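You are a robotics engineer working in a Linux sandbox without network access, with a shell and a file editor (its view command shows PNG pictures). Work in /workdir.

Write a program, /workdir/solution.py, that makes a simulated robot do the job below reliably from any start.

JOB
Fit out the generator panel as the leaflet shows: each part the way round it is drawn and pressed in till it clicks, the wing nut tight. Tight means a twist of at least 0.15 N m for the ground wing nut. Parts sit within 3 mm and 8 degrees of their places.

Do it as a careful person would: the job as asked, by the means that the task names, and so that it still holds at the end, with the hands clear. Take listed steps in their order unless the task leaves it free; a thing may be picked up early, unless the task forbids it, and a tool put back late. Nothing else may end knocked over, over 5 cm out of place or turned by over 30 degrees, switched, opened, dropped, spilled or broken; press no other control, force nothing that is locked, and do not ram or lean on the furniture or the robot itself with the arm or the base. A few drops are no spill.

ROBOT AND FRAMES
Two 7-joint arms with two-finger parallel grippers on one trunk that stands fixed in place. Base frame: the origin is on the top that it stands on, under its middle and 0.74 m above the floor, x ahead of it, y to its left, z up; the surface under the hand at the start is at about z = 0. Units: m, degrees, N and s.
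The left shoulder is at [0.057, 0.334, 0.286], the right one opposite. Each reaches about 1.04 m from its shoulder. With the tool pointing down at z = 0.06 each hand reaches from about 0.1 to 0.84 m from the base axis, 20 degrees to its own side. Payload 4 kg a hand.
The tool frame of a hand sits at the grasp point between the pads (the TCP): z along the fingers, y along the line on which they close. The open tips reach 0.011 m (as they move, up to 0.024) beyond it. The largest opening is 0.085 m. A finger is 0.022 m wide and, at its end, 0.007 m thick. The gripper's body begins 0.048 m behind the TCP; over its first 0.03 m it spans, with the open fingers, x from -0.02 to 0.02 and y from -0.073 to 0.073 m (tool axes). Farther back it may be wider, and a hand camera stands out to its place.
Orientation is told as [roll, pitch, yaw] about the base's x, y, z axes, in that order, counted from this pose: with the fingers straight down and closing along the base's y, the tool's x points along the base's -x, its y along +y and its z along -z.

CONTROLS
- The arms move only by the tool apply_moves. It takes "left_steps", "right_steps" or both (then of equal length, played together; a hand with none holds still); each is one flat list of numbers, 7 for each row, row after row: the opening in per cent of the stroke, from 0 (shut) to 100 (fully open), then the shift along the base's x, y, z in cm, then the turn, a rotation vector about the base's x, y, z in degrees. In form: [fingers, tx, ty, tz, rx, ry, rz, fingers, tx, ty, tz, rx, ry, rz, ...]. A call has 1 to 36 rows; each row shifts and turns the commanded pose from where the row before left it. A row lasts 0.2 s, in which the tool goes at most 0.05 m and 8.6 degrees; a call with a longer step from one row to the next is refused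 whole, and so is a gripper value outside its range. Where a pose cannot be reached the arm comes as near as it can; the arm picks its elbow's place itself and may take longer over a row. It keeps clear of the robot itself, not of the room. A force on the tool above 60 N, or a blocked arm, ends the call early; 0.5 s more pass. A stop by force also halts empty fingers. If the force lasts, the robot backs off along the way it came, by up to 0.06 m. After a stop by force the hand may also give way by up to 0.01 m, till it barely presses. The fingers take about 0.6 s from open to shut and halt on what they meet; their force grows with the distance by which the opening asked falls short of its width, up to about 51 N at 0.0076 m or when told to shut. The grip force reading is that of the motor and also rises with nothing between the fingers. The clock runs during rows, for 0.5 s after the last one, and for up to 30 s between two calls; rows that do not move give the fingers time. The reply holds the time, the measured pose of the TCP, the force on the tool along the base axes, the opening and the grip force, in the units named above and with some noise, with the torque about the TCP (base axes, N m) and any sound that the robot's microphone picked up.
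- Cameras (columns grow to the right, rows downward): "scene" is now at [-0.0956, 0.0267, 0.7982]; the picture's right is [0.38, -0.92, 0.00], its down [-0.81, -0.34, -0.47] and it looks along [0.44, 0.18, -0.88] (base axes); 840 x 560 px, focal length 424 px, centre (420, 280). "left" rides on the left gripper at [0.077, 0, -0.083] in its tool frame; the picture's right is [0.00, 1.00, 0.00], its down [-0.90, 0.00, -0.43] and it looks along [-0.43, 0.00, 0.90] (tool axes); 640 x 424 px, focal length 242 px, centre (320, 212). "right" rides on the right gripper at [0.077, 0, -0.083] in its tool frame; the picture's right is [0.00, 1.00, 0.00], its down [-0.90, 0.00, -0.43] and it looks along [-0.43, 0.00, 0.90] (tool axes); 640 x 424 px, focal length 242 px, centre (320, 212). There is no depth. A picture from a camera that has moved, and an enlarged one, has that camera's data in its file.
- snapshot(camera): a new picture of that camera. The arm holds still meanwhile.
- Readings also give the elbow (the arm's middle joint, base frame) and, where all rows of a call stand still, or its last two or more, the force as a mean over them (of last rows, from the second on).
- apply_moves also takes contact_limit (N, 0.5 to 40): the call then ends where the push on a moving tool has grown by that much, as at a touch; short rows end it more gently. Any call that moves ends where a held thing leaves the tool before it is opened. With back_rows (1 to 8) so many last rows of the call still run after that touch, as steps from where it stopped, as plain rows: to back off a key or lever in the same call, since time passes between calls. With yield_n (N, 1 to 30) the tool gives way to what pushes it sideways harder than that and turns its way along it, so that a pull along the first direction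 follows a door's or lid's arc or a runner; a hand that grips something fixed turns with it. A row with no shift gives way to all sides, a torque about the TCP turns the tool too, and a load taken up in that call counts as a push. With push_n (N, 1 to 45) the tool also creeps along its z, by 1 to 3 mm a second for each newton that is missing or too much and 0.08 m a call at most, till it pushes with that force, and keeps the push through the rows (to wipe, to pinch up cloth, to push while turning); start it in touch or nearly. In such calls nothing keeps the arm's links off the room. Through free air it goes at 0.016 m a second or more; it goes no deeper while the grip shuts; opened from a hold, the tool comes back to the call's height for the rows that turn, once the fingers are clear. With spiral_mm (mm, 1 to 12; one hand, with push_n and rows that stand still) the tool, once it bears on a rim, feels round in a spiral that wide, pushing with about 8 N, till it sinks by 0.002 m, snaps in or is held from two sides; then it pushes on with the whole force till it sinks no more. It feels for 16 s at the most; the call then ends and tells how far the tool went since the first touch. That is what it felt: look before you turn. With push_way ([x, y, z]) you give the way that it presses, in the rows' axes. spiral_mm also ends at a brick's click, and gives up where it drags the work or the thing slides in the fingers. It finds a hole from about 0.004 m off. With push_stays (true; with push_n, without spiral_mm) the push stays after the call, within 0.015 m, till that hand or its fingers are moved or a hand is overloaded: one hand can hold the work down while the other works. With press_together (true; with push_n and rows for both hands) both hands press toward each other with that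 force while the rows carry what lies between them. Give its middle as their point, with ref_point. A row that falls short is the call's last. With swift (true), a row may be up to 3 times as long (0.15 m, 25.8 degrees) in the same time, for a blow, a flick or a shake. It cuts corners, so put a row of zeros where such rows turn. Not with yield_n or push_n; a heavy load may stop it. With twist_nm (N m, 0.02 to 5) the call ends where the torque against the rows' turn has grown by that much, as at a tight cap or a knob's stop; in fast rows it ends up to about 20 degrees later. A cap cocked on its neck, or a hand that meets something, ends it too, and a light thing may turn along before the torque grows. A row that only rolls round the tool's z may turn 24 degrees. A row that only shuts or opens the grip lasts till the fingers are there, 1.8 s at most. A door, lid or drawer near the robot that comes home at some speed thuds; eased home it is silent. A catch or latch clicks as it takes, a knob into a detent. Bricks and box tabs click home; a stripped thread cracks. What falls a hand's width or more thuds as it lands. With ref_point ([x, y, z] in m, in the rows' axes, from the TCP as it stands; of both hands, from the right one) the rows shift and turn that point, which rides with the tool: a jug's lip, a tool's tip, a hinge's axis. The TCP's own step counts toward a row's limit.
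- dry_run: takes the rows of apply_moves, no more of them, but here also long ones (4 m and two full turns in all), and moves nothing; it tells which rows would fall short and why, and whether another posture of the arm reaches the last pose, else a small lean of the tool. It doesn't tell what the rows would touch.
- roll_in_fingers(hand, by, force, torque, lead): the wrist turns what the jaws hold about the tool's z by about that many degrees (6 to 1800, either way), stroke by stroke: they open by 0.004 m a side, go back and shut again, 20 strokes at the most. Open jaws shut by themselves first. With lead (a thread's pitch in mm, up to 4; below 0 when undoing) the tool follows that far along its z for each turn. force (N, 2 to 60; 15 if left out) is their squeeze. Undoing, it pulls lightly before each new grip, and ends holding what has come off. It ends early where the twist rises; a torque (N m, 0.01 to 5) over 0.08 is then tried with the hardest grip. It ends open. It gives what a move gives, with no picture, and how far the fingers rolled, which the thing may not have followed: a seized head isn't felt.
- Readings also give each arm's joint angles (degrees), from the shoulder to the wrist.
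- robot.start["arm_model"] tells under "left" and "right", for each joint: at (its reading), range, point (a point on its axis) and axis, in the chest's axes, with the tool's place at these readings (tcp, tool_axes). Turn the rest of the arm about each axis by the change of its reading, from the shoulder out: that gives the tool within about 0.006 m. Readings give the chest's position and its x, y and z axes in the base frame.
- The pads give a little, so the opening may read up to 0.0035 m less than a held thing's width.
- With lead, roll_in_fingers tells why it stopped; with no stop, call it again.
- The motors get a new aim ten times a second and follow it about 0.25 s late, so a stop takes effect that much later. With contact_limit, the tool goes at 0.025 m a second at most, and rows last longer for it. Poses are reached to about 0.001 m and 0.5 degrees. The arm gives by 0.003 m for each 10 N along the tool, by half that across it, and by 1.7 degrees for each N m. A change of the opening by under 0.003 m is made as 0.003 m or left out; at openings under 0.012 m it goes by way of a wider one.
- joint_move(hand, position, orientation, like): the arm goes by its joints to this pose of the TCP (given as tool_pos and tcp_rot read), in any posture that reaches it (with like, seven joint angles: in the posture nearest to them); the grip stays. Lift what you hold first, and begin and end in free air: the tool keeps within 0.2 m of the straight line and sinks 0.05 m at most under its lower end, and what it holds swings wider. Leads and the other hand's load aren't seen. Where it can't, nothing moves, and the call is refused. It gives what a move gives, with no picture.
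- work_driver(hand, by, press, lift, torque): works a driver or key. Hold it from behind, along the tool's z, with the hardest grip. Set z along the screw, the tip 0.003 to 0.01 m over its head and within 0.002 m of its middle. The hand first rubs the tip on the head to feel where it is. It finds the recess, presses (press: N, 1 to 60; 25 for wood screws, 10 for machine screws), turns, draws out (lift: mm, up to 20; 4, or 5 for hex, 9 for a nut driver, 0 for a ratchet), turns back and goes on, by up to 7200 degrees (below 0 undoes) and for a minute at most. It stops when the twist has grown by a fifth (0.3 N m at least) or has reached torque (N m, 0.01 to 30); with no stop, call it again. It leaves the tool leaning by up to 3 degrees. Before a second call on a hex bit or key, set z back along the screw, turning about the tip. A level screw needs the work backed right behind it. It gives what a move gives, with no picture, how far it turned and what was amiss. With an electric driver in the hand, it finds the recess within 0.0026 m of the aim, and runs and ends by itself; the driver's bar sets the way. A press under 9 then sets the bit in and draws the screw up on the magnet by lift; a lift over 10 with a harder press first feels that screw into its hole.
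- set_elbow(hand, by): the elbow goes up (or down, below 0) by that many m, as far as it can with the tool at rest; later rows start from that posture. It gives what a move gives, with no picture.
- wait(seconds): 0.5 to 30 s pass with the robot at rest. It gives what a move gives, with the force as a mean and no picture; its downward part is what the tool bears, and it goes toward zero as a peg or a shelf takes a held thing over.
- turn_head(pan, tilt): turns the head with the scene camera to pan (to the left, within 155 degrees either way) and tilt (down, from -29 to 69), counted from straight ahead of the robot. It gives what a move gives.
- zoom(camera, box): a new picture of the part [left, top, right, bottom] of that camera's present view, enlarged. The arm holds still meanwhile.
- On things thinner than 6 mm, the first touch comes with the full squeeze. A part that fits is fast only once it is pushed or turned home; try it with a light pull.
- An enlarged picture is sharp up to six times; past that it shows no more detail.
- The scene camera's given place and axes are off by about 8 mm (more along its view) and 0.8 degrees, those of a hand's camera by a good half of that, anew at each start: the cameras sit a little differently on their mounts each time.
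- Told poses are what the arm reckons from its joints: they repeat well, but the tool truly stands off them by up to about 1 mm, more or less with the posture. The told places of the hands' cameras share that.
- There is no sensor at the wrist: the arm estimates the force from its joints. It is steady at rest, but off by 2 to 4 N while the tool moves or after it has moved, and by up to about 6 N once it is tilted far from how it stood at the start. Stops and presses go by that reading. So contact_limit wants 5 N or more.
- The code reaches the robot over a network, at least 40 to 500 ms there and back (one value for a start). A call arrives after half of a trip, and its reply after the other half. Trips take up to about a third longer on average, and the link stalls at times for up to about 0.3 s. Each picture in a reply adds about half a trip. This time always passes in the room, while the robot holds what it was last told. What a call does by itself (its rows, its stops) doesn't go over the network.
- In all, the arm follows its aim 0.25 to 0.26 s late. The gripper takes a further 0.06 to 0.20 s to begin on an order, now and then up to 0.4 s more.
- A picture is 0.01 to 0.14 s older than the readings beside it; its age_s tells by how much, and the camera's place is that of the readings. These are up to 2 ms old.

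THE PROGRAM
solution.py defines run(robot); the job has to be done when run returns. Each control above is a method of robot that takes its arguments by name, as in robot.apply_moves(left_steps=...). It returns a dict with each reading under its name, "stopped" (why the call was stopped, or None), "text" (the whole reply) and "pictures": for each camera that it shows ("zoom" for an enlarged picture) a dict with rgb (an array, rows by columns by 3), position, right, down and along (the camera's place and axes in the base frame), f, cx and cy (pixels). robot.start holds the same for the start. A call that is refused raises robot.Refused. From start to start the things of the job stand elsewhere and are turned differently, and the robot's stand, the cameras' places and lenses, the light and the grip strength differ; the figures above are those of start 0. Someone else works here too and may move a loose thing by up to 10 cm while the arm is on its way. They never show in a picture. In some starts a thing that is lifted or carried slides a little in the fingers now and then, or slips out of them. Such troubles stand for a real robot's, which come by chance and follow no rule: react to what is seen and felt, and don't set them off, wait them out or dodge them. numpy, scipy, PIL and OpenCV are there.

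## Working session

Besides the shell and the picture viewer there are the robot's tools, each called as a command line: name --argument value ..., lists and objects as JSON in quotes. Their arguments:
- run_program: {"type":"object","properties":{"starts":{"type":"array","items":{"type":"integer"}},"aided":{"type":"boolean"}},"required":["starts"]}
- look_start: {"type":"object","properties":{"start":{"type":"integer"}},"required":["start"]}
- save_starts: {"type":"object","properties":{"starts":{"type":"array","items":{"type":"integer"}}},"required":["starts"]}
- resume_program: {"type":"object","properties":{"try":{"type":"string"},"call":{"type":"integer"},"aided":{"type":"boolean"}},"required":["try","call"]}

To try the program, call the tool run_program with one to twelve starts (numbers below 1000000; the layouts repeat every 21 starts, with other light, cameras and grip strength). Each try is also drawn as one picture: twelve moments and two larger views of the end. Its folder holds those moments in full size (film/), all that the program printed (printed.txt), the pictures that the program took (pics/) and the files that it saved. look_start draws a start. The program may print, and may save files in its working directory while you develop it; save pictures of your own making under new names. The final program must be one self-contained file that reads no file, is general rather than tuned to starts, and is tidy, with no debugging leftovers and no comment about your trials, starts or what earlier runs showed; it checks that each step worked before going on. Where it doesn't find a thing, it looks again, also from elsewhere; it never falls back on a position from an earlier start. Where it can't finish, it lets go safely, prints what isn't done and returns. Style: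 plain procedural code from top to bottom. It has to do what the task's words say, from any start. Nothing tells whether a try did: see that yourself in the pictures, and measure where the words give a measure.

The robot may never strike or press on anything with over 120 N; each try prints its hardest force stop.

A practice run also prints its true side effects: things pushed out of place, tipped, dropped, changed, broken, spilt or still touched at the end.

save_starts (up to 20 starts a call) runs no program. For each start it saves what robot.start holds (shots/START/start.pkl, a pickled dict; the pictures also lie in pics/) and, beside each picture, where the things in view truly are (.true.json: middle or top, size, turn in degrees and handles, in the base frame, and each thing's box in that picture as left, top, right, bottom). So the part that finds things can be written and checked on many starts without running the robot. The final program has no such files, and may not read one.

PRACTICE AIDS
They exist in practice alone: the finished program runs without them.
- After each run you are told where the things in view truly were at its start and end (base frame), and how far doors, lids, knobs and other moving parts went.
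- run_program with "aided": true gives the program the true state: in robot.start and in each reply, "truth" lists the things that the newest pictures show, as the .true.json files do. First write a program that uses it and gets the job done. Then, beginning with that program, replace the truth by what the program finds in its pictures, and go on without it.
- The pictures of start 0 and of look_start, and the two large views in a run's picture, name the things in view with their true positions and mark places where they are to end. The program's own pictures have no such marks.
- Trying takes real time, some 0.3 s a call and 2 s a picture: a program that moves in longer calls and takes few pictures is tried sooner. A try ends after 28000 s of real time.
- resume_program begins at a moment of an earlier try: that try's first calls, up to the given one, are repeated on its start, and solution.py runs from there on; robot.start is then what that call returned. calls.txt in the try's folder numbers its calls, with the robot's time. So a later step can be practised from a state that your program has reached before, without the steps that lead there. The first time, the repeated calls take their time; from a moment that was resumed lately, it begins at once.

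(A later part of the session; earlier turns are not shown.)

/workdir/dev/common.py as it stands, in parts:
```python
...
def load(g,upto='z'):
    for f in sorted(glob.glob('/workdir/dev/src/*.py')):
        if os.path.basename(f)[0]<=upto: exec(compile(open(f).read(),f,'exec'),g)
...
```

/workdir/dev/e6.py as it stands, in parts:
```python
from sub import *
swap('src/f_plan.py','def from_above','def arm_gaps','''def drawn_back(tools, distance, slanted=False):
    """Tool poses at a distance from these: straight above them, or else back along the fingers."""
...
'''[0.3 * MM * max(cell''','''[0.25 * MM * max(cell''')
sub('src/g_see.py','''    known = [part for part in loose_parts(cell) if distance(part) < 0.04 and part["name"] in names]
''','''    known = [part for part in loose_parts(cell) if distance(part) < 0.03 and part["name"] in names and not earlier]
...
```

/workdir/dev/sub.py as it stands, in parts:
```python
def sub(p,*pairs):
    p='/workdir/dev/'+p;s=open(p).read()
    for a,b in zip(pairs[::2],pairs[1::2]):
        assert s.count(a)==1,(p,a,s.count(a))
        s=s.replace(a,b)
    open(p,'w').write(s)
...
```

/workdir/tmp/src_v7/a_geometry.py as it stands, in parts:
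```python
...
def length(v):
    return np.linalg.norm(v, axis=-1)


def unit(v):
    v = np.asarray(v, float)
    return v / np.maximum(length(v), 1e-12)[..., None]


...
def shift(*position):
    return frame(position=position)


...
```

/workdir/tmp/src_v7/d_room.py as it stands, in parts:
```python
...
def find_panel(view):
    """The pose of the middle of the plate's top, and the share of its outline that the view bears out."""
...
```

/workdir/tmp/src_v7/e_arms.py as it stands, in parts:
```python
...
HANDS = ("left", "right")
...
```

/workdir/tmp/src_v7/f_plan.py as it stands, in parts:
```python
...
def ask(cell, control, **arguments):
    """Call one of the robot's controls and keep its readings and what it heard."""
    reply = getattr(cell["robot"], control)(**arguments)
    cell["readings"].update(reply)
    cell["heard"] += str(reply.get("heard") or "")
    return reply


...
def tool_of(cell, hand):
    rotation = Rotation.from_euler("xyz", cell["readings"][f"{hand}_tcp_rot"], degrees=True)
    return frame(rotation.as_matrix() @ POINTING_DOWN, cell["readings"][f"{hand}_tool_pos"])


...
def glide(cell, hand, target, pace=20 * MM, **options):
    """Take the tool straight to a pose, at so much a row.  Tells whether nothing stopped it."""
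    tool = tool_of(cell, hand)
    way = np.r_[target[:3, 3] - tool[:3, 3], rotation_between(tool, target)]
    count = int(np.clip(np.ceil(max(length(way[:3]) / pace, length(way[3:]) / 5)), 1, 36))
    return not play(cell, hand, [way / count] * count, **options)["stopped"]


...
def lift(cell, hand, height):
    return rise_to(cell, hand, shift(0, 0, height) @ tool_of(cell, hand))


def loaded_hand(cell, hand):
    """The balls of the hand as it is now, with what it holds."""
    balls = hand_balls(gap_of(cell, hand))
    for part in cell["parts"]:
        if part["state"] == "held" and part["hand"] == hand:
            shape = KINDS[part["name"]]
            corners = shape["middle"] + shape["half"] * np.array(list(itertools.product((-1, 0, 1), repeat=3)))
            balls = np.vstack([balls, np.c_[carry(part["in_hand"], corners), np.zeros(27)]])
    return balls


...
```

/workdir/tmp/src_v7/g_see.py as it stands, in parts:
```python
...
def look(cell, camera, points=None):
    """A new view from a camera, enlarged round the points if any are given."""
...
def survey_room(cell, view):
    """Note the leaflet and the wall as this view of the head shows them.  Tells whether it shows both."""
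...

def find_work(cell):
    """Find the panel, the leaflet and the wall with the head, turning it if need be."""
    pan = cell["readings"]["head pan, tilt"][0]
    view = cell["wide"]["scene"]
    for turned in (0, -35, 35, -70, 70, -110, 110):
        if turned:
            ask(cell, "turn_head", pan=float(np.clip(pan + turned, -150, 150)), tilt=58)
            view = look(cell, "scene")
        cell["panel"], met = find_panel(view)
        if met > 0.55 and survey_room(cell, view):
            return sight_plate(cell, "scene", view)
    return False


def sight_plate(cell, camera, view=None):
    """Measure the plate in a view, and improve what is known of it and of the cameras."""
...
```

View /workdir/shots/107/pics/000_scene.png

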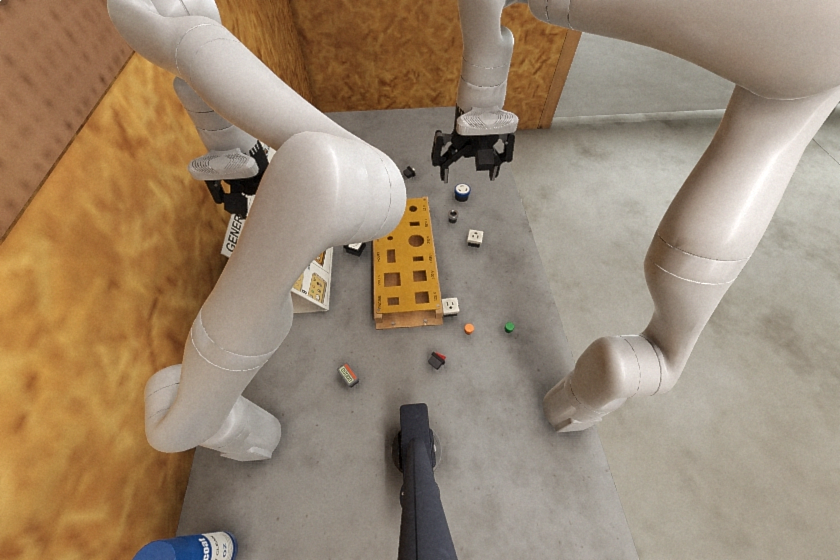

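View /workdir/shots/191/pics/000_scene.png

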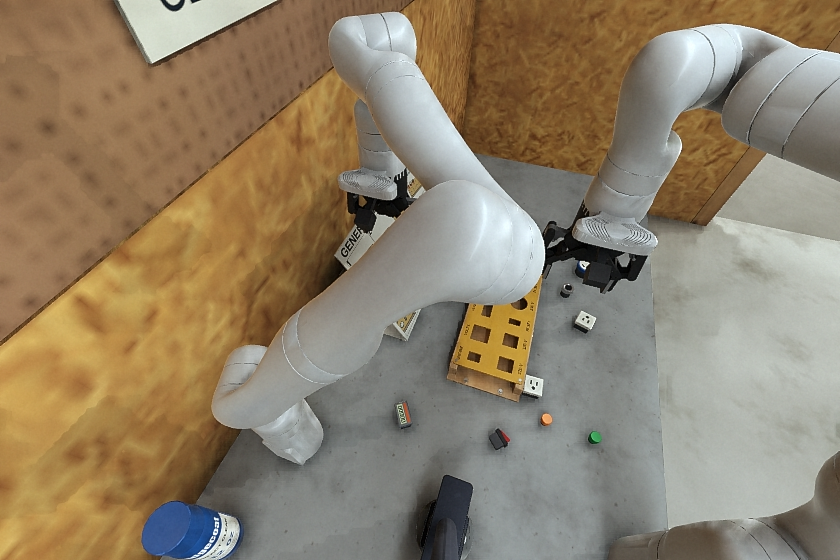

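```bash
cd /workdir/dev; cat src/b_models.py | sed -n 1,140p; cat common.py; cat fake.py
```

```text
# ---------------------------------------------------------------- the things of the job
# A part's origin is the middle of the face that it sits on once it is fitted, and its axes are then
# the panel's: x to the reader's right, y away from the reader, z up.

def section(size, grown=0):
    return (circle if len(size) == 1 else oblong)(*(np.array(size) + grown))


def shank(size, depth):
    """The dark body that goes through the plate, with its lead-in."""
    lead = 2.2 if len(size) == 1 else 3
    return solid("dark", layer(section(size), 1), layer(section(size), lead - depth), layer(section(size, -3), -depth))


def near_rim(hole):
    """A hole's rim, to be looked for only on the side where the wall under it does not show."""
    piece = mark("dark", hole, -0.1)
    return dict(piece, edges=[[a, b, Z, -unit(outward) - 0.1 * Z, outward] for a, b, _, _, outward in piece["edges"]])


def curved_slot(bearing):
    angles = np.radians(bearing + np.linspace(-24.2, 24.2, 5))
    ways = np.c_[np.cos(angles), np.sin(angles)]
    return np.vstack([13.8 * ways, 10.85 * ways[::-1]])


def wing(side):
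    profile = [(5.5, 2), (14, 5.7), (17, 13), (15, 17), (9, 17), (5.5, 9.3)]
    return solid("warm", *[np.array([[side * x, y, z] for x, z in profile]) for y in (-1.7, 1.7)])


def grounded(pose, corners):
    """The pose raised or lowered until the lowest of these corners is at height zero."""
    return shift(0, 0, -carry(pose, corners)[:, 2].min()) @ pose


def resting_poses(pieces, alike):
    """The ways in which a part can lie still on a level top, upright first, each at height zero."""
    solids = [piece["corners"] for piece in pieces if piece["planes"] is not None]
    centre = np.average([piece.mean(0) for piece in solids], axis=0, weights=[ConvexHull(piece).volume for piece in solids])
    corners = np.vstack(solids)
    planes = ConvexHull(corners).equations
    bearings = range(0, 360 // alike, 90) if alike else [0]
    downs = [carry(turn(Z, bearing) @ turn(Y, -lean), -Z) for lean in (0, 90, 155, 180) for bearing in bearings]
    poses = []
    for down, off in itertools.product(downs, (1.5, -1.5)):
        for _ in range(6):  # roll on to the face that lies under the centre of weight
            down = planes[(-(planes @ [*centre + off * MM * Z, 1]) / np.maximum(planes[:, :3] @ down, 1e-6)).argmin(), :3]
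        if all(pose[2, :3] @ down > -0.99 for pose in poses):
            poses.append(grounded(frame(Rotation.align_vectors([-Z], [down])[0].as_matrix()), corners))
    return poses


def leaning_poses(flange, alike):
    """Ways in which a fallen part may hang in a hole or lean on something, with its flange just over height zero."""
    bearings = range(0, 360 // alike, 30) if alike else [0]
    poses = [np.eye(4), *[turn(turn(Z, bearing)[:3, 0], lean) for lean in (15, 30, 45, 60) for bearing in bearings]]
    return [shift(0, 0, 3 * MM) @ grounded(pose, flange) for pose in poses]


def kind(pieces, body, alike, knob=(0, 0), reversible=False):
    """A kind of part.  Its first piece is the flange, by which it is held.

    body is the size of what goes through the plate, alike how often it looks the same in a full turn
    (0: always), knob the size of a control on it that the fingers must not press."""
    shape = model(pieces)
    flange, rests = pieces[0]["corners"], resting_poses(pieces, alike)
    return dict(shape, body=body, alike=alike, knob=np.array(knob) * MM, round=len(flange) > 32,
                rests=[rest for rest in rests if not reversible or lean_of(rest[:3, 2]) < 100],
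                leans=leaning_poses(flange, alike), hull=wrapping(shape["corners"]), width=np.ptp(flange, axis=0)[:2],
                height=flange[:, 2].max(), depth=-shape["corners"][:, 2].min())


def pilot_light(colour):
    return kind([drum(colour, 22, 0, 13, 1), shank([16], 12)], [16], 0)


KINDS = {
    "ground collar": kind([drum("warm", 18, 0, 9, 0.6), mark("any", circle(8.6), 9)], [], 0, reversible=True),
    "ground wing nut": kind([drum("warm", 17, 0, 9, 1), wing(1), wing(-1), mark("any", circle(6.7), 9)], [], 2),
    "hour meter": kind([block("any", 50, 28, 0, 11.2, 1.3), shank([44, 22], 20),
                        mark("pale", oblong(41.7, 12, 0, 3.35), 11.3), mark("warm", oblong(41.7, 4.6, 0, -7.5), 11.3)],
                       [44, 22], 1),
    "volt meter": kind([block("dark", 48, 48, 0, 11.2, 1.25), shank([42, 42], 23.8),
                        mark("pale", oblong(40.2, 29.6, 0, 5.25), 11.2)], [42, 42], 1),
    "engine switch": kind([block("dark", 28, 34, 0, 9, 1.25), shank([22, 28], 18),
                           solid("warm", layer(oblong(18, 24), 9), layer(oblong(18, 24), [17, 17, 11, 11]))],
                          [22, 28], 1, knob=(18, 24)),
    "green pilot light": pilot_light("green"),
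    "orange pilot light": pilot_light("warm"),
    "square outlet": kind([block("pale", 40, 40, 0, 11.2, 1.25), shank([34, 34], 21.7),
                           mark("dark", oblong(2.7, 10.4, -6.4, 4.3), 11.2), mark("dark", oblong(2.7, 8.5, 6.4, 4.3), 11.2),
                           mark("dark", circle(7.6, 0, -7.85), 11.2)], [34, 34], 1),
    "reset breaker": kind([block("dark", 22, 34, 0, 11, 1.3), shank([16, 28], 18), drum("pale", 11, 9, 17, 1.2)],
                          [16, 28], 2, knob=(11, 11)),
    "round outlet": kind([drum("blue", 50, 0, 12.3, 1.2), shank([44], 24.9), mark("pale", circle(40.8), 12.3),
                          *[mark("dark", curved_slot(bearing), 12.3) for bearing in (90, 210, 330)]], [44], 3),
    "accessory port": kind([drum("any", 31, 0, 11, 0.5), shank([25], 22), mark("any", circle(21.4), 10.9)], [25], 0),
    "dust cap": kind([solid("dark", layer(circle(27), 0), layer(circle(27), 8.5), layer(circle(24), 10)), shank([18], 8)],
                     [], 0),
}

COLLAR, NUT = "ground collar", "ground wing nut"
BARE_METAL = (COLLAR, NUT, "accessory port")  # these mirror what is round them, so less of their outline shows

# The leaflet's steps in their order: the part, and its seat from the middle of the plate's top (mm).
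STEPS = [
    ("ground collar", (153.8, 36, 3)),
    ("ground wing nut", (153.8, 36, 12)),
    ("hour meter", (-20, 36, 0)),
    ("volt meter", (-95, 36, 0)),
    ("engine switch", (-160, 36, 0)),
    ("green pilot light", (42, 36, 0)),
    ("orange pilot light", (89, 36, 0)),
    ("square outlet", (-155, -36, 0)),
    ("square outlet", (-90, -36, 0)),
    ("reset breaker", (-35, -36, 0)),
    ("reset breaker", (89, -36, 0)),
    ("round outlet", (27, -36, 0)),
    ("accessory port", (148, -36, 0)),
    ("dust cap", (148, -36, 11)),
]
PLATE_HEIGHT, STUD_HEIGHT, THREAD_PITCH = 42 * MM, 23 * MM, 1.25 * MM
FINGER_TIGHT = 0.45  # N m: the 0.15 that the job asks for, and room for the error of the arm's reading

HOLES = [section(KINDS[name]["body"], 0.8) + seat[:2] for name, seat in STEPS if KINDS[name]["body"]]
PLATE = model([mark("any", oblong(380, 160), -0.1), *[mark("dark", hole, -0.1) for hole in HOLES]], 2.5 * MM)
RIMS = model([near_rim(hole) for hole in HOLES])
FIXTURE = [solid("any", *[layer(oblong(400, 170), z) for z in (-42, -4)], layer(oblong(380, 160), -1)),
           solid("any", *[layer(oblong(430, 170), z) for z in (-42, -35)]),
           solid("any", *[layer(oblong(420, 94), z) for z in (-42, -28)]),
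           drum("any", 7, 0, 23, 1, *STEPS[0][1][:2])]

# The leaflet is a card that stands like a tent; its origin is the middle of its foot.
LEAFLET = solid("pale", *[np.array([[x, 0, 0], [x, 146, 263], [x, 195, 0]]) for x in (-210, 210)])
LEAFLET_CORNERS = np.array([[210, 0, 0], [210, 146, 263], [-210, 146, 263], [-210, 0, 0]]) * MM
LEAFLET_FACE = model([dict(colour="pale", corners=LEAFLET_CORNERS, planes=None,
                           edges=[[a, b, -Y, Y, (a + b) / 2 - LEAFLET_CORNERS.mean(0)]
                                  for a, b in zip(LEAFLET_CORNERS, np.roll(LEAFLET_CORNERS, -1, axis=0))])], 5 * MM)
import sys,glob,pickle,os,json
import numpy as np, cv2
np.set_printoptions(precision=4,suppress=True,linewidth=170)
def load(g,upto='z'):
    for f in sorted(glob.glob('/workdir/dev/src/*.py')):
        if os.path.basename(f)[0]<=upto: exec(compile(open(f).read(),f,'exec'),g)
def oldview(g,c,cal=np.eye(4)):
    from scipy.spatial.transform import Rotation
    R=Rotation.from_matrix(np.c_[c['right'],c['down'],c['along']]).as_matrix()
    T=g['frame'](R,c['position'])
    return dict(told=T,pose=T@cal,f=c['f'],centre=np.array([c['cx'],c['cy']]),rgb=c['rgb'],image=cv2.GaussianBlur(c['rgb'].astype(np.float32),(0,0),0.7),hand=c.get('hand'),tag=c.get('tag'),S=c.get('S'))
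def overlay(g,view,items,k=1,screens=()):
    im=np.ascontiguousarray((view['rgb'] if 'rgb' in view else view['image'].astype(np.uint8))[:,:,::-1])
    if k!=1: im=cv2.resize(im,None,fx=k,fy=k,interpolation=cv2.INTER_CUBIC)
    for shape,pose in items:
        ch=g['outline_points'](shape,pose,view,screens)
        for u in g['project'](view,g['carry'](pose,shape['points'][ch])):
            cv2.circle(im,tuple(int(a*k*16-8) for a in u),18,(255,0,255),-1,cv2.LINE_AA,4)
    return im
sys.path.insert(0,'/workdir/dev')
from mont import mont
# kinematic stand-in for quick checks of the planning code
from common import *
import time
load(globals())
class Refused(Exception): pass
class Fake:
    Refused=Refused
    def __init__(s,n):
        s.start=pickle.load(open(f'/workdir/shots/{n}/start.pkl','rb'));s.arms={h:arm_of(s.start,h) for h in HANDS};s.t=0;s.q={h:np.array(s.start[h+'_joint angles']) for h in HANDS}
    def joint_move(s,hand,position,orientation,like):
        s.t+=np.abs(np.array(like)-s.q[hand]).max()/30+1;s.q[hand]=np.array(like)
        return {'stopped':None,hand+'_tool_pos':position,hand+'_tcp_rot':orientation,hand+'_joint angles':like,'clock':s.t}
def newcell(n): return new_cell(Fake(n))
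if __name__=='__main__':
  for n in map(int,sys.argv[1:]):
    cell=newcell(n);t=time.time();print(n,find_work(cell),cell['wall'],round(time.time()-t,1))
    for hand in HANDS:
        taken=[]
        def likeness(tools): return sum(6 * np.maximum(tools[:, :3, 0] @ e[:3, 0] + 0.3, 0) ** 2 for e in taken)
        for k in range(3):
            t=time.time();r=go_and_look_at(cell,cell['panel'][:3,3],[hand],(0.26,0.32,0.42),likeness);T=tool_of(cell,hand);taken.append(T)
            print('  ',r,joints_of(cell,hand).round(),T[:3,3].round(2),np.round(cell['readings'][hand+'_tcp_rot']),round(cell['robot'].t),round(time.time()-t,1))
    print('  ',[park(cell,h) for h in HANDS],{h:q[0] for h,q in cell['parked'].items()},round(cell['robot'].t))
```

```bash
cd /workdir/dev; cat > /tmp/e.py <<'EOF'
from sub import *
sub('src/g_see.py','''def find_work(cell):
    """Find the panel, the leaflet and the wall with the head, turning it if need be."""
    pan = cell["readings"]["head pan, tilt"][0]
    view = cell["wide"]["scene"]
    for turned in (0, -35, 35, -70, 70, -110, 110):
        if turned:
            ask(cell, "turn_head", pan=float(np.clip(pan + turned, -150, 150)), tilt=58)
            view = look(cell, "scene")
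        cell["panel"], met = find_panel(view)
        if met > 0.55 and survey_room(cell, view):
            return sight_plate(cell, "scene", view)
    return False
''','''def shows_work(cell, view):
    """Note the panel and the room as this view of the head shows them.  Tells whether it shows them all."""
    cell["panel"], met = find_panel(view)
    return met > 0.55 and survey_room(cell, view) and sight_plate(cell, "scene", view)


def find_work(cell):
    """Find the panel, the leaflet and the wall with the head; if need be, with the arms drawn in and the head turned."""
    if shows_work(cell, cell["wide"]["scene"]):
        return True
    for hand in HANDS:
        draw_in(cell, hand)
    pan, tilt = cell["robot"].start["head pan, tilt"]
    for turned in (0, -35, 35, -70, 70, -110, 110):
        ask(cell, "turn_head", pan=float(np.clip(pan + turned, -150, 150)), tilt=float(min(tilt, 68)))
        if shows_work(cell, look(cell, "scene")):
            return True
    return False
''')
sub('src/f_plan.py','''def loaded_hand(cell, hand):''','''def draw_in(cell, hand):
    """Raise a hand and bring it in toward its shoulder, which can be done before the room is known."""
    place = tool_of(cell, hand)[:3, 3]
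    inward = (cell["arms"][hand]["shoulder"] - place) * [1, 1, 0]
    if lift(cell, hand, max(0.44 - place[2], 0)):
        glide(cell, hand, shift(*unit(inward) * max(length(inward) - 0.33, 0)) @ tool_of(cell, hand))


def loaded_hand(cell, hand):''')
EOF
PYTHONPATH=. python3 /tmp/e.py; cat sub.py; python3 build.py; python3 - <<'EOF'
import pickle,os,numpy as np
for s in range(21):
    st=pickle.load(open(f'/workdir/shots/{s}/start.pkl','rb'))
    print(s,st['head pan, tilt'],st['left_tool_pos'],st['right_tool_pos'],st['left_joint angles'][2],st['right_joint angles'][2])
EOF
```

```text
def sub(p,*pairs):
    p='/workdir/dev/'+p;s=open(p).read()
    for a,b in zip(pairs[::2],pairs[1::2]):
        assert s.count(a)==1,(p,a,s.count(a))
        s=s.replace(a,b)
    open(p,'w').write(s)
def swap(p,first,after,new):
    p='/workdir/dev/'+p;s=open(p).read()
    a=s.index(first);b=s.index(after,a+1) if after else len(s)
    open(p,'w').write(s[:a]+new+s[b:])
2185 lines
0 [22.5, 61.6] [0.2444, 0.7679, 0.2931] [0.3753, 0.0263, 0.2893] 45.5 0.2
1 [-20.4, 61.2] [0.432, 0.1579, 0.3187] [0.4077, -0.2121, 0.3482] -49.2 -51.7
2 [-8.4, 58.1] [0.4199, 0.1876, 0.2736] [0.4366, -0.1456, 0.2726] -39.2 -36.7
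3 [25.4, 56.1] [0.3633, 0.0996, 0.3716] [0.4785, -0.2576, 0.3232] -20.0 -77.3
4 [-18.2, 58.0] [0.4349, 0.1495, 0.3226] [0.4332, -0.1544, 0.2787] -37.3 -39.9
5 [23.5, 57.3] [0.42, 0.5865, 0.2715] [0.3762, 0.0031, 0.339] 21.0 1.8
6 [14.0, 67.0] [0.4131, 0.2008, 0.3404] [0.4486, -0.0979, 0.3046] -30.9 -31.3
7 [14.0, 68.3] [0.4639, 0.2839, 0.3221] [0.4991, -0.2156, 0.2968] -65.0 -62.4
8 [8.1, 65.1] [0.4273, 0.3368, 0.2929] [0.3749, -0.0314, 0.3653] -82.7 -1.3
9 [-11.2, 62.5] [0.4949, 0.3984, 0.3158] [0.4529, -0.0783, 0.2802] 40.0 -25.6
10 [19.9, 64.5] [0.4117, 0.6297, 0.3124] [0.3743, 0.0411, 0.3605] 21.4 4.9
11 [18.1, 63.2] [0.2738, 0.7547, 0.2754] [0.3763, -0.011, 0.2826] 19.3 -0.2
12 [28.6, 66.0] [0.4607, 0.4044, 0.3489] [0.3748, -0.0347, 0.3327] 59.5 -6.1
13 [15.0, 63.6] [0.4358, 0.325, 0.3024] [0.3738, -0.0416, 0.3349] -85.8 -6.7
14 [18.6, 61.4] [0.4554, 0.2972, 0.2875] [0.3755, -0.0271, 0.2788] -41.1 -5.5
15 [50.8, 68.7] [0.3776, 0.4651, 0.3192] [0.3731, 0.0477, 0.2632] 26.5 1.2
16 [9.5, 62.1] [0.4707, 0.2724, 0.319] [0.369, -0.0729, 0.3557] -73.6 -14.4
17 [-18.6, 58.5] [0.4843, 0.2477, 0.2888] [0.4445, -0.1184, 0.3225] -39.2 -38.8
18 [42.0, 62.1] [0.2071, 0.7814, 0.2817] [0.4508, 0.0902, 0.2994] 17.3 0.0
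19 [23.5, 62.0] [0.4868, 0.2435, 0.2693] [0.4122, -0.204, 0.2826] -69.1 -46.6
20 [0.1, 59.6] [0.4226, 0.1811, 0.3287] [0.4287, -0.1658, 0.3341] -24.8 -45.0
```

```bash
cd /workdir/dev; cat src/h_grasp.py
```

```text
# ---------------------------------------------------------------- choosing how to take a part
# A part gets to its seat by one errand or several.  Each errand ends at a stage: a set of poses in
# which the part may be left, with what it would cost to go on from each.

HOVER = 70 * MM
SLACK = 9 * MM
STEEPEST = 62
PAD_HALF_WIDTH = 11 * MM
WING_TIPS = 13 * MM
SHUNT_LIFT = 5 * MM
STROKE_TURNS = (50, 100, 150, 200)
NO_PLAN = dict(cost=np.inf)


def floor_height(name, pose):
    """The height of what a part rests on in this pose: the plate's, if it hangs in a hole."""
    shape = KINDS[name]
    over_plate = carry(pose, shape["height"] / 2 * Z)[2] > PLATE_HEIGHT - 4 * MM
    return max(carry(pose, shape["corners"])[:, 2].min(), PLATE_HEIGHT * over_plate)


def floor_under(name, pose):
    """The level plane on which a part rests in this pose, in its own frame."""
    return pose[2] - [0, 0, 0, floor_height(name, pose)]


def grasps_for(name, floors, steepest):
    """Ways to hold a part by its flange with the fingertips clear of two planes, one at each end of the errand.

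    A nut that is not to be turned may also be held by the tips of its wings, between level pads if it lies on one.
    Yields, for each width across the pads, the tool's poses in the part's frame and their costs."""
    shape = KINDS[name]
    (across, along), middle, askew = shape["width"], shape["height"] / 2, 0.55
    groups = [(along, (0, 180), middle), (across, (90, 270), middle)]
    upright_only = min(steepest) <= 1
    if name == NUT:
        roll = np.degrees(np.arctan2(floors[0][0] * floors[0][1], floors[0][1] ** 2 + 0.05))
        groups[1] = (2 * shape["half"][0], () if upright_only else (90 - roll, 270 - roll), WING_TIPS)
    elif shape["round"]:
        groups, askew = [(across, range(0, 360, 30), middle)], 0.27
    clearance = (2.5 if upright_only else 1.5) * MM
    for width, bearings, height in groups:
        centre, grasps, costs = np.array([0, 0, height, 1]), [], []
        for bearing, pitch in itertools.product(bearings, range(-180, 180, 12)):
            axes = (turn(Z, bearing) @ frame(POINTING_DOWN) @ turn(Y, pitch))[:3, :3]
            sideways, closing, downward = (np.array(floors)[:, :3] @ axes).T
            leans = np.degrees(np.arccos(np.clip(-downward, -1, 1)))
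            if (leans > steepest).any() or np.abs(closing).max() > askew:
                continue
            asides = np.arange(-7.5, 8, 2.5)[:, None] * MM
            room = floors @ centre + asides * sideways - clearance - np.abs(sideways) * PAD_HALF_WIDTH
            depths = np.minimum(((room - np.abs(closing) * (width / 2 + 7 * MM)) / -downward).min(1), 7 * MM)
            best = (np.minimum(depths, 3 * MM) - 40 * asides[:, 0] ** 2).argmax()
            if depths[best] > -1.7 * MM:
                grasps.append(frame(axes, centre[:3] + axes @ [asides[best, 0], 0, depths[best] - tip_reach(width)]))
                costs.append(leans @ [0.02, 0.06] + 300 * max(3 * MM - depths[best], 0))
        if grasps:
            yield width, np.array(grasps), np.array(costs)


def seat_stage(cell, step):
    """All the poses in which the step's part sits as the leaflet draws it."""
    name, seat = step
    count = 12 if name == NUT else KINDS[name]["alike"] or 12
    goals = [cell["panel"] @ shift(*np.multiply(seat, MM)) @ turn(Z, 360 * k / count) for k in range(count)]
    steepest, turns = (1, STROKE_TURNS) if name == NUT else (25, ())
    return dict(goals=np.array(goals), onward=np.zeros(count), floor=[0, 0, 1, 0], steepest=steepest, turns=turns, last=True)


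def table_stage(spots, name, rest, before):
    """The poses in which a part that lay as before may be left on these spots of the table, to rest this side up.

    One that was upside down, or is squat and lay on its side, is turned only so far that it settles by itself."""
    if lean_of(before[:3, 2]) > (120 if KINDS[name]["depth"] else 45):
        short = min(27, lean_of((rest @ inverse(before))[:3, 2]) / 2)
        rest = grounded(rest @ turn(np.cross(before[2, :3], rest[2, :3]), short), KINDS[name]["corners"])
    goals = np.array([shift(*spot) @ turn(Z, yaw) @ rest for spot in spots for yaw in range(0, 360, 30)])
    return dict(goals=goals, onward=np.zeros(len(goals)), floor=floor_under(name, rest), steepest=STEEPEST, turns=(), last=False)


def way_down(tools, slanted=False):
    """The stations of a straight way to these tool poses."""
    return [drawn_back(tools, share * HOVER, slanted) for share in (1, 0.6, 0.3, 0)]


def grasp_costs(cell, hand, part, poses, width, grasps, turns=(), slanted=False):
    """The costs and first joints of coming down on the part in each pose with each grasp, and then turning it."""
    tools = (poses[:, None] @ grasps).reshape(-1, 4, 4)
    way = way_down(tools, slanted) + [tools @ turn(Z, angle) for angle in turns]
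    costs, joints = way_costs(cell, hand, way, hand_balls(width + SLACK), barriers_for(cell, hand, part))
    return costs.reshape(len(poses), -1), joints.reshape(len(poses), -1, 7)


def errands_of(cell, hand, part, starts, stage):
    """For each pose that a part may start from, the easiest way for a hand to take it to a stage."""
    plans = [NO_PLAN] * len(starts)
    floors = [floor_under(part["name"], starts[0]), stage["floor"]]
    for width, grasps, costs in grasps_for(part["name"], floors, [STEEPEST, stage["steepest"]]):
        for slanted in (False, True):
            taking, joints = grasp_costs(cell, hand, part, starts, width, grasps, slanted=slanted)
            if np.isfinite(taking).any():
                break
        costs = costs + taking + 2 * slanted + length(joints - joints_of(cell, hand)) / 120
        able = np.isfinite(costs).any(0)
        if able.any():
            placing = grasp_costs(cell, hand, part, stage["goals"], width, grasps[able], stage["turns"])[0]
            costs[:, able] += (placing + stage["onward"][:, None]).min(0)
        for k, best in enumerate(costs.argmin(1)):
            if costs[k, best] < plans[k]["cost"]:
                plans[k] = dict(cost=costs[k, best], hand=hand, part=part, width=width, grasp=grasps[best],
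                                joints=joints[k, best], slanted=slanted, stage=stage)
    return plans


def easiest(plans):
    return min(plans, key=lambda plan: plan["cost"], default=NO_PLAN)


def errands(cell, part, starts, stages):
    """For each pose that a part may start from, the easiest errand by either hand to any of the stages."""
    options = [errands_of(cell, hand, part, starts, stage) for hand in HANDS for stage in stages]
    return [easiest(plans) for plans in zip(*options)]


def reach_costs(cell, hand, points, leans):
    """How awkward it is for a hand to come down on each of these points, turned as suits it best."""
    rotations = np.array([turn(Z, yaw) @ frame(POINTING_DOWN) @ turn(Y, lean) for yaw in range(0, 360, 90) for lean in leans])
    tools = np.array([shift(*point) @ rotations @ shift(0, 0, -0.03) for point in points]).reshape(-1, 4, 4)
    costs = way_costs(cell, hand, way_down(tools)[::3], hand_balls(0.05), barriers_for(cell, hand))[0]
    return costs.reshape(len(points), -1).min(1)


def free_spots(cell, hands, part, step):
    """A few clear places on the table that these hands reach, and from which the step's seat is handy."""
    spots = level_grid(cell["panel"][:3, 3], 0.6, 0.04, 0).reshape(-1, 3)
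    spots = spots[on_work_top(cell, spots) & (carry(inverse(cell["panel"]), spots)[:, 1] > -0.27)]
    room = gaps_to(standing_things(cell), np.c_[spots + 0.02 * Z, np.full(len(spots), 0.04)][:, None]).min(0)
    spots, room = spots[room > 0.02], room[room > 0.02]
    seat = carry(cell["panel"], np.multiply(step[1], MM)) + 0.02 * Z
    reach = {hand: reach_costs(cell, hand, spots + 0.02 * Z, [0]) for hand in HANDS}
    onward = np.min([reach[hand] + reach_costs(cell, hand, [seat], [0, -24, 24]) for hand in HANDS], axis=0)
    chosen = []
    for hand in hands:
        costs = reach[hand] + onward + 2 * length(spots - middle_of(part)) + 2 * length(spots - seat) - 50 * room
        for _ in range(3):
            for spot in chosen:
                costs[length(spots - spot) < 0.09] = np.inf
            chosen.append(spots[costs.argmin()])
    return chosen


def short_moves(cell, part, stages, spots):
    """The short, level moves for which a part has room, and what it would cost to go on after each.

    Where no errand could follow, a move is the better the nearer it takes the part to one of the spots."""
    corners, middle = carry(part["pose"], KINDS[part["name"]]["corners"]), middle_of(part)
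    moves = np.vstack([layer(circle(2 * distance, corners=12), 0) for distance in (0.035, 0.08, 0.13)])
    swept = corners + SHUNT_LIFT * Z + np.linspace(0, 1, 9)[:, None, None, None] * moves[:, None]
    room = gaps_to(standing_things(cell, part), np.concatenate([swept, 0 * swept[..., :1]], -1))
    clear = (room >= np.minimum(room[:, :1], 3 * MM)).all((0, 1)) & on_work_top(cell, middle + moves)
    if floor_height(part["name"], part["pose"]) >= PLATE_HEIGHT:
        clear &= (np.abs(carry(inverse(cell["panel"]), middle + moves))[:, :2] < [0.17, 0.06]).all(1)
    onward = errands(cell, part, np.array([shift(*move) @ part["pose"] for move in moves]), stages)
    astray = length(np.array(spots)[:, None] - middle - moves).min(0)
    return moves[clear], (np.minimum([plan["cost"] + 4 for plan in onward], 70 + 80 * astray) + 20 * astray)[clear]


def pinches_for(part):
    """Ways to pinch a part across any of its widths.  Yields each width with the tool's poses for it."""
    corners, middle = carry(part["pose"], KINDS[part["name"]]["corners"]), middle_of(part)
    floor = floor_height(part["name"], part["pose"])
    for heading in range(0, 180, 15):
        closing = turn(Z, heading)[:3, 1]
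        reaches = (corners - middle) @ closing
        width, centre = np.ptp(reaches), middle + closing * (reaches.max() + reaches.min()) / 2
        askew = min(np.degrees(0.5 * (corners[:, 2].max() - floor) / width), 18)
        tools = np.array([shift(*centre) @ turn(Z, heading + half) @ turn(X, roll) @ frame(POINTING_DOWN) @ turn(Y, pitch)
                          for half in (0, 180) for roll in (0, -askew, askew) for pitch in range(-60, 61, 15)])
        yield width, skimming(tools @ shift(0, 0, 8 * MM - tip_reach(width)), width, floor)


def pushes_for(part, move):
    """The tool's poses in which the fingers, nearly shut, stand behind a part to push it along a move."""
    corners, middle = carry(part["pose"], KINDS[part["name"]]["corners"]), middle_of(part)
    behind = middle - unit(move) * (((middle - corners) @ unit(move)).max() + 22 * MM)
    heading = np.degrees(np.arctan2(move[1], move[0]))
    tools = np.array([shift(*behind) @ turn(turn(Z, bearing)[:3, 0], lean) @ turn(Z, heading + yaw) @ frame(POINTING_DOWN)
                      @ shift(aside * MM, 0, -tip_reach(SLACK)) for lean in (0, 20, 40, 60)
                      for bearing in range(0, 360, 45) for yaw in (90, 180, 270) for aside in (0, -9, 9)])
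    tools = skimming(tools, SLACK, floor_height(part["name"], part["pose"]))
    body = [placed(KINDS[part["name"]]["hull"], part["pose"], 2 * MM)]
    return tools[np.min([gaps_to(body, carry_balls(station, hand_balls(SLACK)))[0] for station in way_down(tools)], 0) > 0]


def skimming(tools, gap, floor):
    """These tool poses, raised or lowered till the fingertips are just off the floor."""
    tools[:, 2, 3] += floor + 2.5 * MM - carry_balls(tools, hand_balls(gap))[..., 2].min(1)
    return tools


def shunt_by(cell, hand, part, width, tools, slanted, moves, onward):
    """The easiest way for a hand to come to one of these tool poses and to make one of the moves from there."""
    balls, barriers = hand_balls(width + SLACK), barriers_for(cell, hand, part)
    if len(tools):
        tools = tools[np.isfinite(way_costs(cell, hand, way_down(tools, slanted), balls, barriers)[0])]
    if not len(tools):
        return NO_PLAN
    tools, chosen = np.repeat(tools, len(moves), axis=0), np.tile(np.arange(len(moves)), len(tools))
    moved = np.array([[shift(*share * move) for move in moves] for share in (0.3, 0.6, 0.85, 1.1)])[:, chosen] @ tools
    costs, joints = way_costs(cell, hand, [*way_down(tools, slanted), *moved, drawn_back(moved[-1], HOVER, slanted)], balls, barriers)
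    costs += onward[chosen] + lean_of(-tools[:, :3, 2]) / 20 + 2 * slanted + length(joints - joints_of(cell, hand)) / 120
    best = costs.argmin()
    return dict(cost=costs[best], hand=hand, part=part, width=width, grasp=inverse(part["pose"]) @ tools[best],
                joints=joints[best], slanted=slanted, move=moves[chosen[best]])


def plan_shunt(cell, part, stages, spots):
    """The easiest way to move a part a little that is hard to grip where it lies: in a pinch, or failing that by a push."""
    moves, onward = short_moves(cell, part, stages, spots)
    if not len(moves):
        return NO_PLAN
    plans = [shunt_by(cell, hand, part, width, tools, slanted, moves, onward + 100 * width)
             for hand in HANDS for width, tools in pinches_for(part) for slanted in (False, True)]
    plans += [shunt_by(cell, hand, part, 0, pushes_for(part, move), False, move[None], np.array([cost + 25]))
              for hand in HANDS for move, cost in zip(moves, onward) if length(move) < 0.05]
    return easiest(plans)


def plan_by_stages(cell, part, step):
    """The easiest errand that takes a part to a better place or pose for the step: upright, or else on its side."""
    name, shape, spots = part["name"], KINDS[part["name"]], free_spots(cell, HANDS, part, step)

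    def onward_from(rest, stages):
        starts = table_stage(spots, name, rest, np.eye(4))["goals"]
        return np.array([plan["cost"] + 6 for plan in errands(cell, part, starts, stages)])
    seat, upright = seat_stage(cell, step), shape["rests"][0]
    from_upright = onward_from(upright, [seat])
    stages = [dict(table_stage(spots, name, upright, part["pose"]), onward=from_upright)]
    plans = errands(cell, part, part["pose"][None], stages)
    for rest in [rest for rest in shape["rests"] if 45 < lean_of(rest[:3, 2]) < 100]:
        if easiest(plans)["cost"] < 28:
            break
        onward = onward_from(rest, [seat, dict(table_stage(spots, name, upright, rest), onward=from_upright)])
        spins = range(0, 360, 60) if shape["alike"] == 0 and lean_of(part["pose"][:3, 2]) > 120 else [0]
        sides = [dict(table_stage(spots, name, rest @ turn(Z, spin), part["pose"]), onward=onward) for spin in spins]
        plans += errands(cell, part, part["pose"][None], sides)
        stages += sides[::2]
    if easiest(plans)["cost"] > 28:
        plans.append(plan_shunt(cell, part, [seat, *stages], spots))
    return easiest(plans)


def plan_step(cell, step):
    """The easiest errand that furthers a step, or None: a part straight to its seat if that goes well.

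    Of two like parts, one that lies on the plate comes first.  A round part whose turn matters has
    to face up before it is fitted, as its turn doesn't show otherwise."""
    parts = loose_parts(cell, step[0])
    parts = [part for part in parts if floor_height(step[0], part["pose"]) >= PLATE_HEIGHT] or parts
    best = easiest([errands(cell, part, part["pose"][None], [seat_stage(cell, step)])[0] for part in parts
                    if step[0] != "round outlet" or lean_of(part["pose"][:3, 2]) < 45])
    if best["cost"] > 16:
        best = easiest([best, *[plan_by_stages(cell, part, step) for part in parts]])
    return best if np.isfinite(best["cost"]) else None
```

```bash
cd /workdir/dev; cat src/i_work.py
```

```text
# ---------------------------------------------------------------- handling a part

def held_pose(cell, part):
    return tool_of(cell, part["hand"]) @ part["in_hand"]


def grips(cell, hand, width):
    return width - 5 * MM < gap_of(cell, hand) < width + 2.5 * MM


def still_held(cell, part):
    """Whether the part is still between the fingers.  If it is not, it counts as missing from now on."""
    if part["state"] == "held":
        part["pose"] = held_pose(cell, part)
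        if not grips(cell, part["hand"], part["width"]):
            play(cell, part["hand"], still(4))
        if gap_of(cell, part["hand"]) < 3 * MM:
            forget(cell, part)
    return part["state"] == "held"


def come_down(cell, plan):
    """Lower the open fingers from above a part to the planned pose.  Tells whether they met nothing on the way."""
    hand, target = plan["hand"], plan["part"]["pose"] @ plan["grasp"]
    set_fingers(cell, hand, plan["width"] + SLACK)
    glide(cell, hand, drawn_back(target, 45 * MM, plan["slanted"]))
    return glide(cell, hand, target, 5 * MM, contact_limit=10)


def hover_of(plan):
    return drawn_back(plan["part"]["pose"] @ plan["grasp"], HOVER, plan["slanted"])


def take(plan, threaded):
    plan["part"].update(state="held", hand=plan["hand"], width=plan["width"], grasp=plan["grasp"],
                        in_hand=inverse(plan["grasp"]), threaded=threaded)


def pick_up(cell, plan):
    """Come down on a part, grip it and lift it.  Tells whether it came along."""
    hand, part, width = plan["hand"], plan["part"], plan["width"]
    if come_down(cell, plan):
        set_fingers(cell, hand, 0)
        if grips(cell, hand, width):
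            take(plan, threaded=False)
        else:
            set_fingers(cell, hand, width + SLACK)
    if part["state"] != "held":
        cell["failed"][hand].append(hover_of(plan))
    rise_to(cell, hand, hover_of(plan))
    return still_held(cell, part)


def shunt(cell, plan):
    """Move a part a little: pinched and just off the table, or pushed along it.  Then see how it lies."""
    hand, part, width, move = plan["hand"], plan["part"], plan["width"], plan["move"]
    cell["failed"][hand].append(hover_of(plan))
    if come_down(cell, plan):
        start = tool_of(cell, hand)
        if width:
            set_fingers(cell, hand, 0)
            if gap_of(cell, hand) > 3 * MM and glide(cell, hand, shift(0, 0, SHUNT_LIFT) @ start):
                glide(cell, hand, shift(*move + SHUNT_LIFT * Z) @ start, 5 * MM, contact_limit=10)
                glide(cell, hand, shift(0, 0, -SHUNT_LIFT) @ tool_of(cell, hand), 3 * MM, contact_limit=7)
            set_fingers(cell, hand, width + SLACK)
        else:
            glide(cell, hand, shift(*move + 8 * MM * unit(move)) @ start, 4 * MM, contact_limit=10)
            glide(cell, hand, shift(*-8 * MM * unit(move)) @ tool_of(cell, hand))
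        part["pose"] = shift(*(tool_of(cell, hand) - start)[:2, 3], 0) @ part["pose"]
    rise_to(cell, hand, drawn_back(tool_of(cell, hand), HOVER, plan["slanted"]))
    review(cell, hand, part)


def bring(cell, part, stage):
    """Carry a held part to above the easiest of a stage's goals.  Returns that goal, or None."""
    hand = part["hand"]
    for _ in range(4):
        costs, joints = (values[:, 0] for values in
                         grasp_costs(cell, hand, part, stage["goals"], part["width"], part["grasp"][None], stage["turns"]))
        costs += stage["onward"] + length(joints - joints_of(cell, hand)) / 200
        goal, joints = stage["goals"][costs.argmin()], joints[costs.argmin()]
        if np.isinf(costs.min()):
            break
        arrived = travel(cell, hand, shift(0, 0, HOVER) @ goal @ part["grasp"], joints)
        if not still_held(cell, part):
            break
        if arrived:
            return goal
    return None


def measure_in_hand(cell, part, view):
    """Note how the part sits between the fingers.  Tells whether the view shows that."""
    shape, tool = KINDS[part["name"]], tool_of(cell, part["hand"])
    fingers = finger_pieces(tool, gap_of(cell, part["hand"]), 0.5 * MM)
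    pose, met = fit(shape, held_pose(cell, part), view, [1.5, 0.8, 1, 0, 1.5, 1], tool[:3, :3], fingers)
    slid, better = fit(shape, held_pose(cell, part), view, [5, 1, 5, 0, 10, 3], tool[:3, :3], fingers)
    if met < 0.68 and better > met + 0.12:
        pose, met = fit(shape, slid, view, [1.5, 0.8, 1.5, 0, 2, 1], tool[:3, :3], fingers)
    if met > 0.5:
        part.update(pose=pose, in_hand=inverse(tool) @ pose)
    return met > 0.5


def let_go(cell, part, pose, state):
    set_fingers(cell, part["hand"], part["width"] + SLACK)
    part.update(pose=pose, state=state, fallen=False)


def set_down(cell, part, stage):
    """Set a held part on the table in one of a stage's poses, if one can be reached, and see how it lies then."""
    hand = part["hand"]
    goal = bring(cell, part, stage)
    if goal is None:
        return
    measure_in_hand(cell, part, look(cell, hand, around(middle_of(part), 0.04)))
    target = goal @ inverse(part["in_hand"])
    glide(cell, hand, shift(0, 0, 35 * MM) @ target)
    glide(cell, hand, target, 3 * MM, contact_limit=7)
    if still_held(cell, part):
        let_go(cell, part, part["pose"], "loose")
    lift(cell, hand, HOVER)
    if part["state"] == "loose":
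        review(cell, hand, part)


def put_aside(cell, part, step):
    """Get a held part out of the hand and onto the table: on a clear spot if one can be reached."""
    spots = free_spots(cell, [part["hand"]], part, step)
    for rest in KINDS[part["name"]]["rests"]:
        if still_held(cell, part):
            set_down(cell, part, table_stage(spots, part["name"], rest, np.eye(4)))
    if still_held(cell, part):
        glide(cell, part["hand"], shift(0, 0, -part["pose"][2, 3]) @ tool_of(cell, part["hand"]), 5 * MM, contact_limit=7)
        let_go(cell, part, held_pose(cell, part), "loose")
        lift(cell, part["hand"], HOVER)


def on_its_stud(cell, part, step):
    off = carry(inverse(cell["panel"]), part["pose"][:3, 3]) - np.multiply(step[1], MM)
    return part["name"] == NUT and length(off[:2]) < 7 * MM and lean_of(part["pose"][:3, 2]) < 15


def fetch(cell, step):
    """Get a part for the step into a hand that can fit it.  Returns the part, or None.

    A nut that has fallen onto its stud has only to be turned, so it counts as taken once a hand is over it."""
    name, seen, looks, setbacks = step[0], None, 0, 0
    for _ in range(45):
        if name in missing_names(cell) and (name in cell["last seen"] or not loose_parts(cell, name)):
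            search(cell, [name], cell["last seen"].pop(name, None))
        plan = plan_step(cell, step)
        if plan is None:
            setbacks += 1
            if setbacks == 3:
                break
            for part in loose_parts(cell, name):
                forget(cell, part)
            continue
        hand, part = plan["hand"], plan["part"]
        hover, tool = hover_of(plan), tool_of(cell, hand)
        if part is not seen or length((hover - tool)[:3, 3]) > 0.025 or length(rotation_between(tool, hover)) > 15:
            set_fingers(cell, hand, plan["width"] + SLACK)
            if not travel(cell, hand, hover, plan["joints"]):
                continue
            if part is not seen or looks < 3:
                seen, looks = review(cell, hand, part), looks + 1
                if seen is None:
                    cell["failed"][hand].append(hover)
                continue
        seen, looks = None, 0
        if "move" in plan:
            shunt(cell, plan)
        elif plan["stage"]["last"] and on_its_stud(cell, part, step):
            take(plan, threaded=True)
            return part
        elif pick_up(cell, plan):
            if plan["stage"]["last"]:
                return part
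            set_down(cell, part, plan["stage"])
            if part["state"] == "held":
                put_aside(cell, part, step)
    return None


# ---------------------------------------------------------------- fitting a part

def press(cell, hand, force, rows, **options):
    """Push straight down with so many newtons.  Returns the tool's pose under that push."""
    play(cell, hand, still(rows), push_n=force, push_way=[0, 0, -1], **options)
    return tool_of(cell, hand)


def ease_off(cell, hand):
    """Take most of the push off the tool."""
    play(cell, hand, [0.25 * MM * max(cell["readings"][f"{hand}_contact_force"][2], 0) * np.eye(6)[2]])


def aim(cell, part, goal):
    """Measure the held part and the holes round its seat in one view.  Returns the seat as this hand sees it."""
    hand = part["hand"]
    view = look(cell, hand, np.vstack([around(middle_of(part), 0.035), carry(goal, layer(circle(130), 0) * MM)]))
    measure_in_hand(cell, part, view)
    screens = [*screens_over_plate(cell, hand), placed(KINDS[part["name"]]["hull"], part["pose"], 1 * MM)]
    plate, met = fit(RIMS, cell["panel"], view, [1, 1, 0.3, 0, 0, 0.15], screens=screens)
    shown = RIMS["span"][outline_points(RIMS, plate, view, screens)].sum()
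    return plate @ inverse(cell["panel"]) @ goal if met > 0.6 and shown > 25 * MM else goal


def set_in(cell, part, step, seat):
    """Lower the held part into its hole or over the stud, feeling for it if need be.  Tells whether it went in."""
    hand, name = part["hand"], part["name"]
    entry = KINDS[name]["depth"] or STUD_HEIGHT - step[1][2] * MM
    deep_enough = {NUT: 8.5 * MM, COLLAR: 3 * MM}.get(name, entry - 5 * MM)
    target = seat @ inverse(part["in_hand"])
    glide(cell, hand, shift(0, 0, entry + 20 * MM) @ target)
    glide(cell, hand, shift(0, 0, entry + 3 * MM) @ target, 4 * MM, contact_limit=8)
    for options in ({}, dict(spiral_mm=3)):
        if not still_held(cell, part):
            return False
        height = press(cell, hand, 8, 4 + int(entry / (3 * MM)), **options)[2, 3] - target[2, 3]
        if deep_enough < height < entry - 3 * MM:
            height = press(cell, hand, 14, 6)[2, 3] - target[2, 3]
        ease_off(cell, hand)
        if height < deep_enough:
            return still_held(cell, part)
    return False


def has_clicked(cell):
    """Whether the part in work was heard to click home, and not to pop out again."""
    return cell["heard"].count("snap") > cell["heard"].count("pop")


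def press_home(cell, hand):
    """Press down, harder each time, until a click is heard."""
    for force in (20, 32, 45):
        if not has_clicked(cell):
            press(cell, hand, force, 7)
    ease_off(cell, hand)


def press_with_fingertips(cell, part, beyond):
    """Press a part that stands in its hole on the top of its flange, either side of any knob.

    If the usual push doesn't do, the hand goes on by so much beyond it."""
    hand, shape = part["hand"], KINDS[part["name"]]
    axes = tool_of(cell, hand)[:3, :3]
    gap = max(shape["knob"] @ np.abs(part["grasp"][:2, 1]) + 2.5 * MM, part["width"] - 16 * MM)
    lowest = [-PAD_HALF_WIDTH * np.clip(axes[2, 0] / 0.1, -1, 1), 0, tip_reach(gap)]
    target = frame(axes, carry(part["pose"], shape["height"] * Z) - axes @ lowest)
    set_fingers(cell, hand, gap)
    glide(cell, hand, shift(0, 0, 25 * MM) @ target)
    glide(cell, hand, shift(0, 0, 2 * MM) @ target, 3 * MM, contact_limit=8)
    press_home(cell, hand)
    if beyond and not has_clicked(cell):
        press(cell, hand, 45, 7)
        play(cell, hand, [*[-beyond / 4 * np.eye(6)[2]] * 4, *still(2)])
    rise_to(cell, hand, shift(0, 0, HOVER) @ target)


def sits_right(cell, part):
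    """Whether the hand's camera shows the part where it was left."""
    shape, hand = KINDS[part["name"]], part["hand"]
    view = look(cell, hand, around(middle_of(part), 0.04))
    pose, met = fit(shape, part["pose"], view, [2, 2, 1, 0.5, 0.5, 2], screens=screens_over_plate(cell, hand, part))
    return met > 0.42 and length((pose - part["pose"])[:3, 3]) < 5 * MM


def twist_of(cell, hand):
    """The torque against a clockwise turn."""
    return cell["readings"][f"{hand}_wrist_torque"][2]


def comes_tight(cell, hand, unloaded):
    """Turn the nut on by small steps.  Tells whether the twist stays well over what counts as tight.

    The reading errs anew after each move, so it is taken as a mean over several steps."""
    twists = []
    while len(twists) < 4 or (len(twists) < 12 and 0.2 < np.mean(twists[-4:]) < FINGER_TIGHT):
        play(cell, hand, [[0, 0, 0, 0, 0, -2], *still(1)])
        twists.append(twist_of(cell, hand) - unloaded)
    return np.mean(twists[-4:]) >= FINGER_TIGHT


def tighten(cell, part, seat):
    """Run the nut down the stud by half turns, with a fresh grip for each.  Tells whether it came tight."""
    hand, start = part["hand"], shift(0, 0, THREAD_PITCH / 2) @ seat @ part["grasp"]
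    unloaded = []

    def turned():
        local = inverse(start) @ tool_of(cell, hand)
        return (np.degrees(np.arctan2(local[1, 0], local[0, 0])) + 60) % 360 - 60
    for _ in range(22):
        set_fingers(cell, hand, 47 * MM)
        unloaded.append(twist_of(cell, hand))
        if turned() > 10:
            play(cell, hand, [[0, 0, 0, 0, 0, turned() / 10]] * 10)
        glide(cell, hand, start)
        unloaded.append(twist_of(cell, hand))
        set_fingers(cell, hand, 0)
        if not 10 * MM < gap_of(cell, hand) < 36 * MM:
            return False
        for _ in range(5):
            rows = round((180 - turned()) / 7.5)
            if rows < 1 or not play(cell, hand, [[0, 0, -THREAD_PITCH / 48, 0, 0, -7.5]] * rows, twist_nm=0.4)["stopped"]:
                break
            if comes_tight(cell, hand, np.mean(unloaded)):
                part["pose"] = seat @ turn(Z, -turned())
                return True
    return False


def fit_held_part(cell, part, step):
    """Take a held part to its seat and make it fast there.  Tells whether that worked."""
    hand, name = part["hand"], part["name"]
    goal = bring(cell, part, seat_stage(cell, step))
    cell["heard"] = ""
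    for _ in range(3):
        if goal is None or not still_held(cell, part):
            return False
        seat = aim(cell, part, goal)
        if part["threaded"] or set_in(cell, part, step, seat):
            break
        rise_to(cell, hand, shift(0, 0, HOVER) @ goal @ part["grasp"])
    else:
        return False
    part["pose"] = seat
    clicks = KINDS[name]["depth"] > 0
    tight = name == NUT and tighten(cell, part, seat)
    if clicks:
        press_home(cell, hand)
    let_go(cell, part, part["pose"], "fitted")
    lift(cell, hand, HOVER)
    if not (tight or has_clicked(cell) or sits_right(cell, part)):
        forget(cell, part)
        return False
    for beyond in (0, 2 * MM, 3.5 * MM):
        if clicks and not has_clicked(cell):
            press_with_fingertips(cell, part, beyond)
    return tight or has_clicked(cell) or name == COLLAR


def do_step(cell, step):
    """Fit one part, with several tries.  Tells whether it is fitted."""
    cell["failed"] = {hand: [] for hand in HANDS}
    for _ in range(6):
        part = fetch(cell, step)
        if part is None:
            return False
        if fit_held_part(cell, part, step):
            return True
        if part["state"] == "fitted":
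            return False
        if part["state"] == "held":
            put_aside(cell, part, step)
    return False
```

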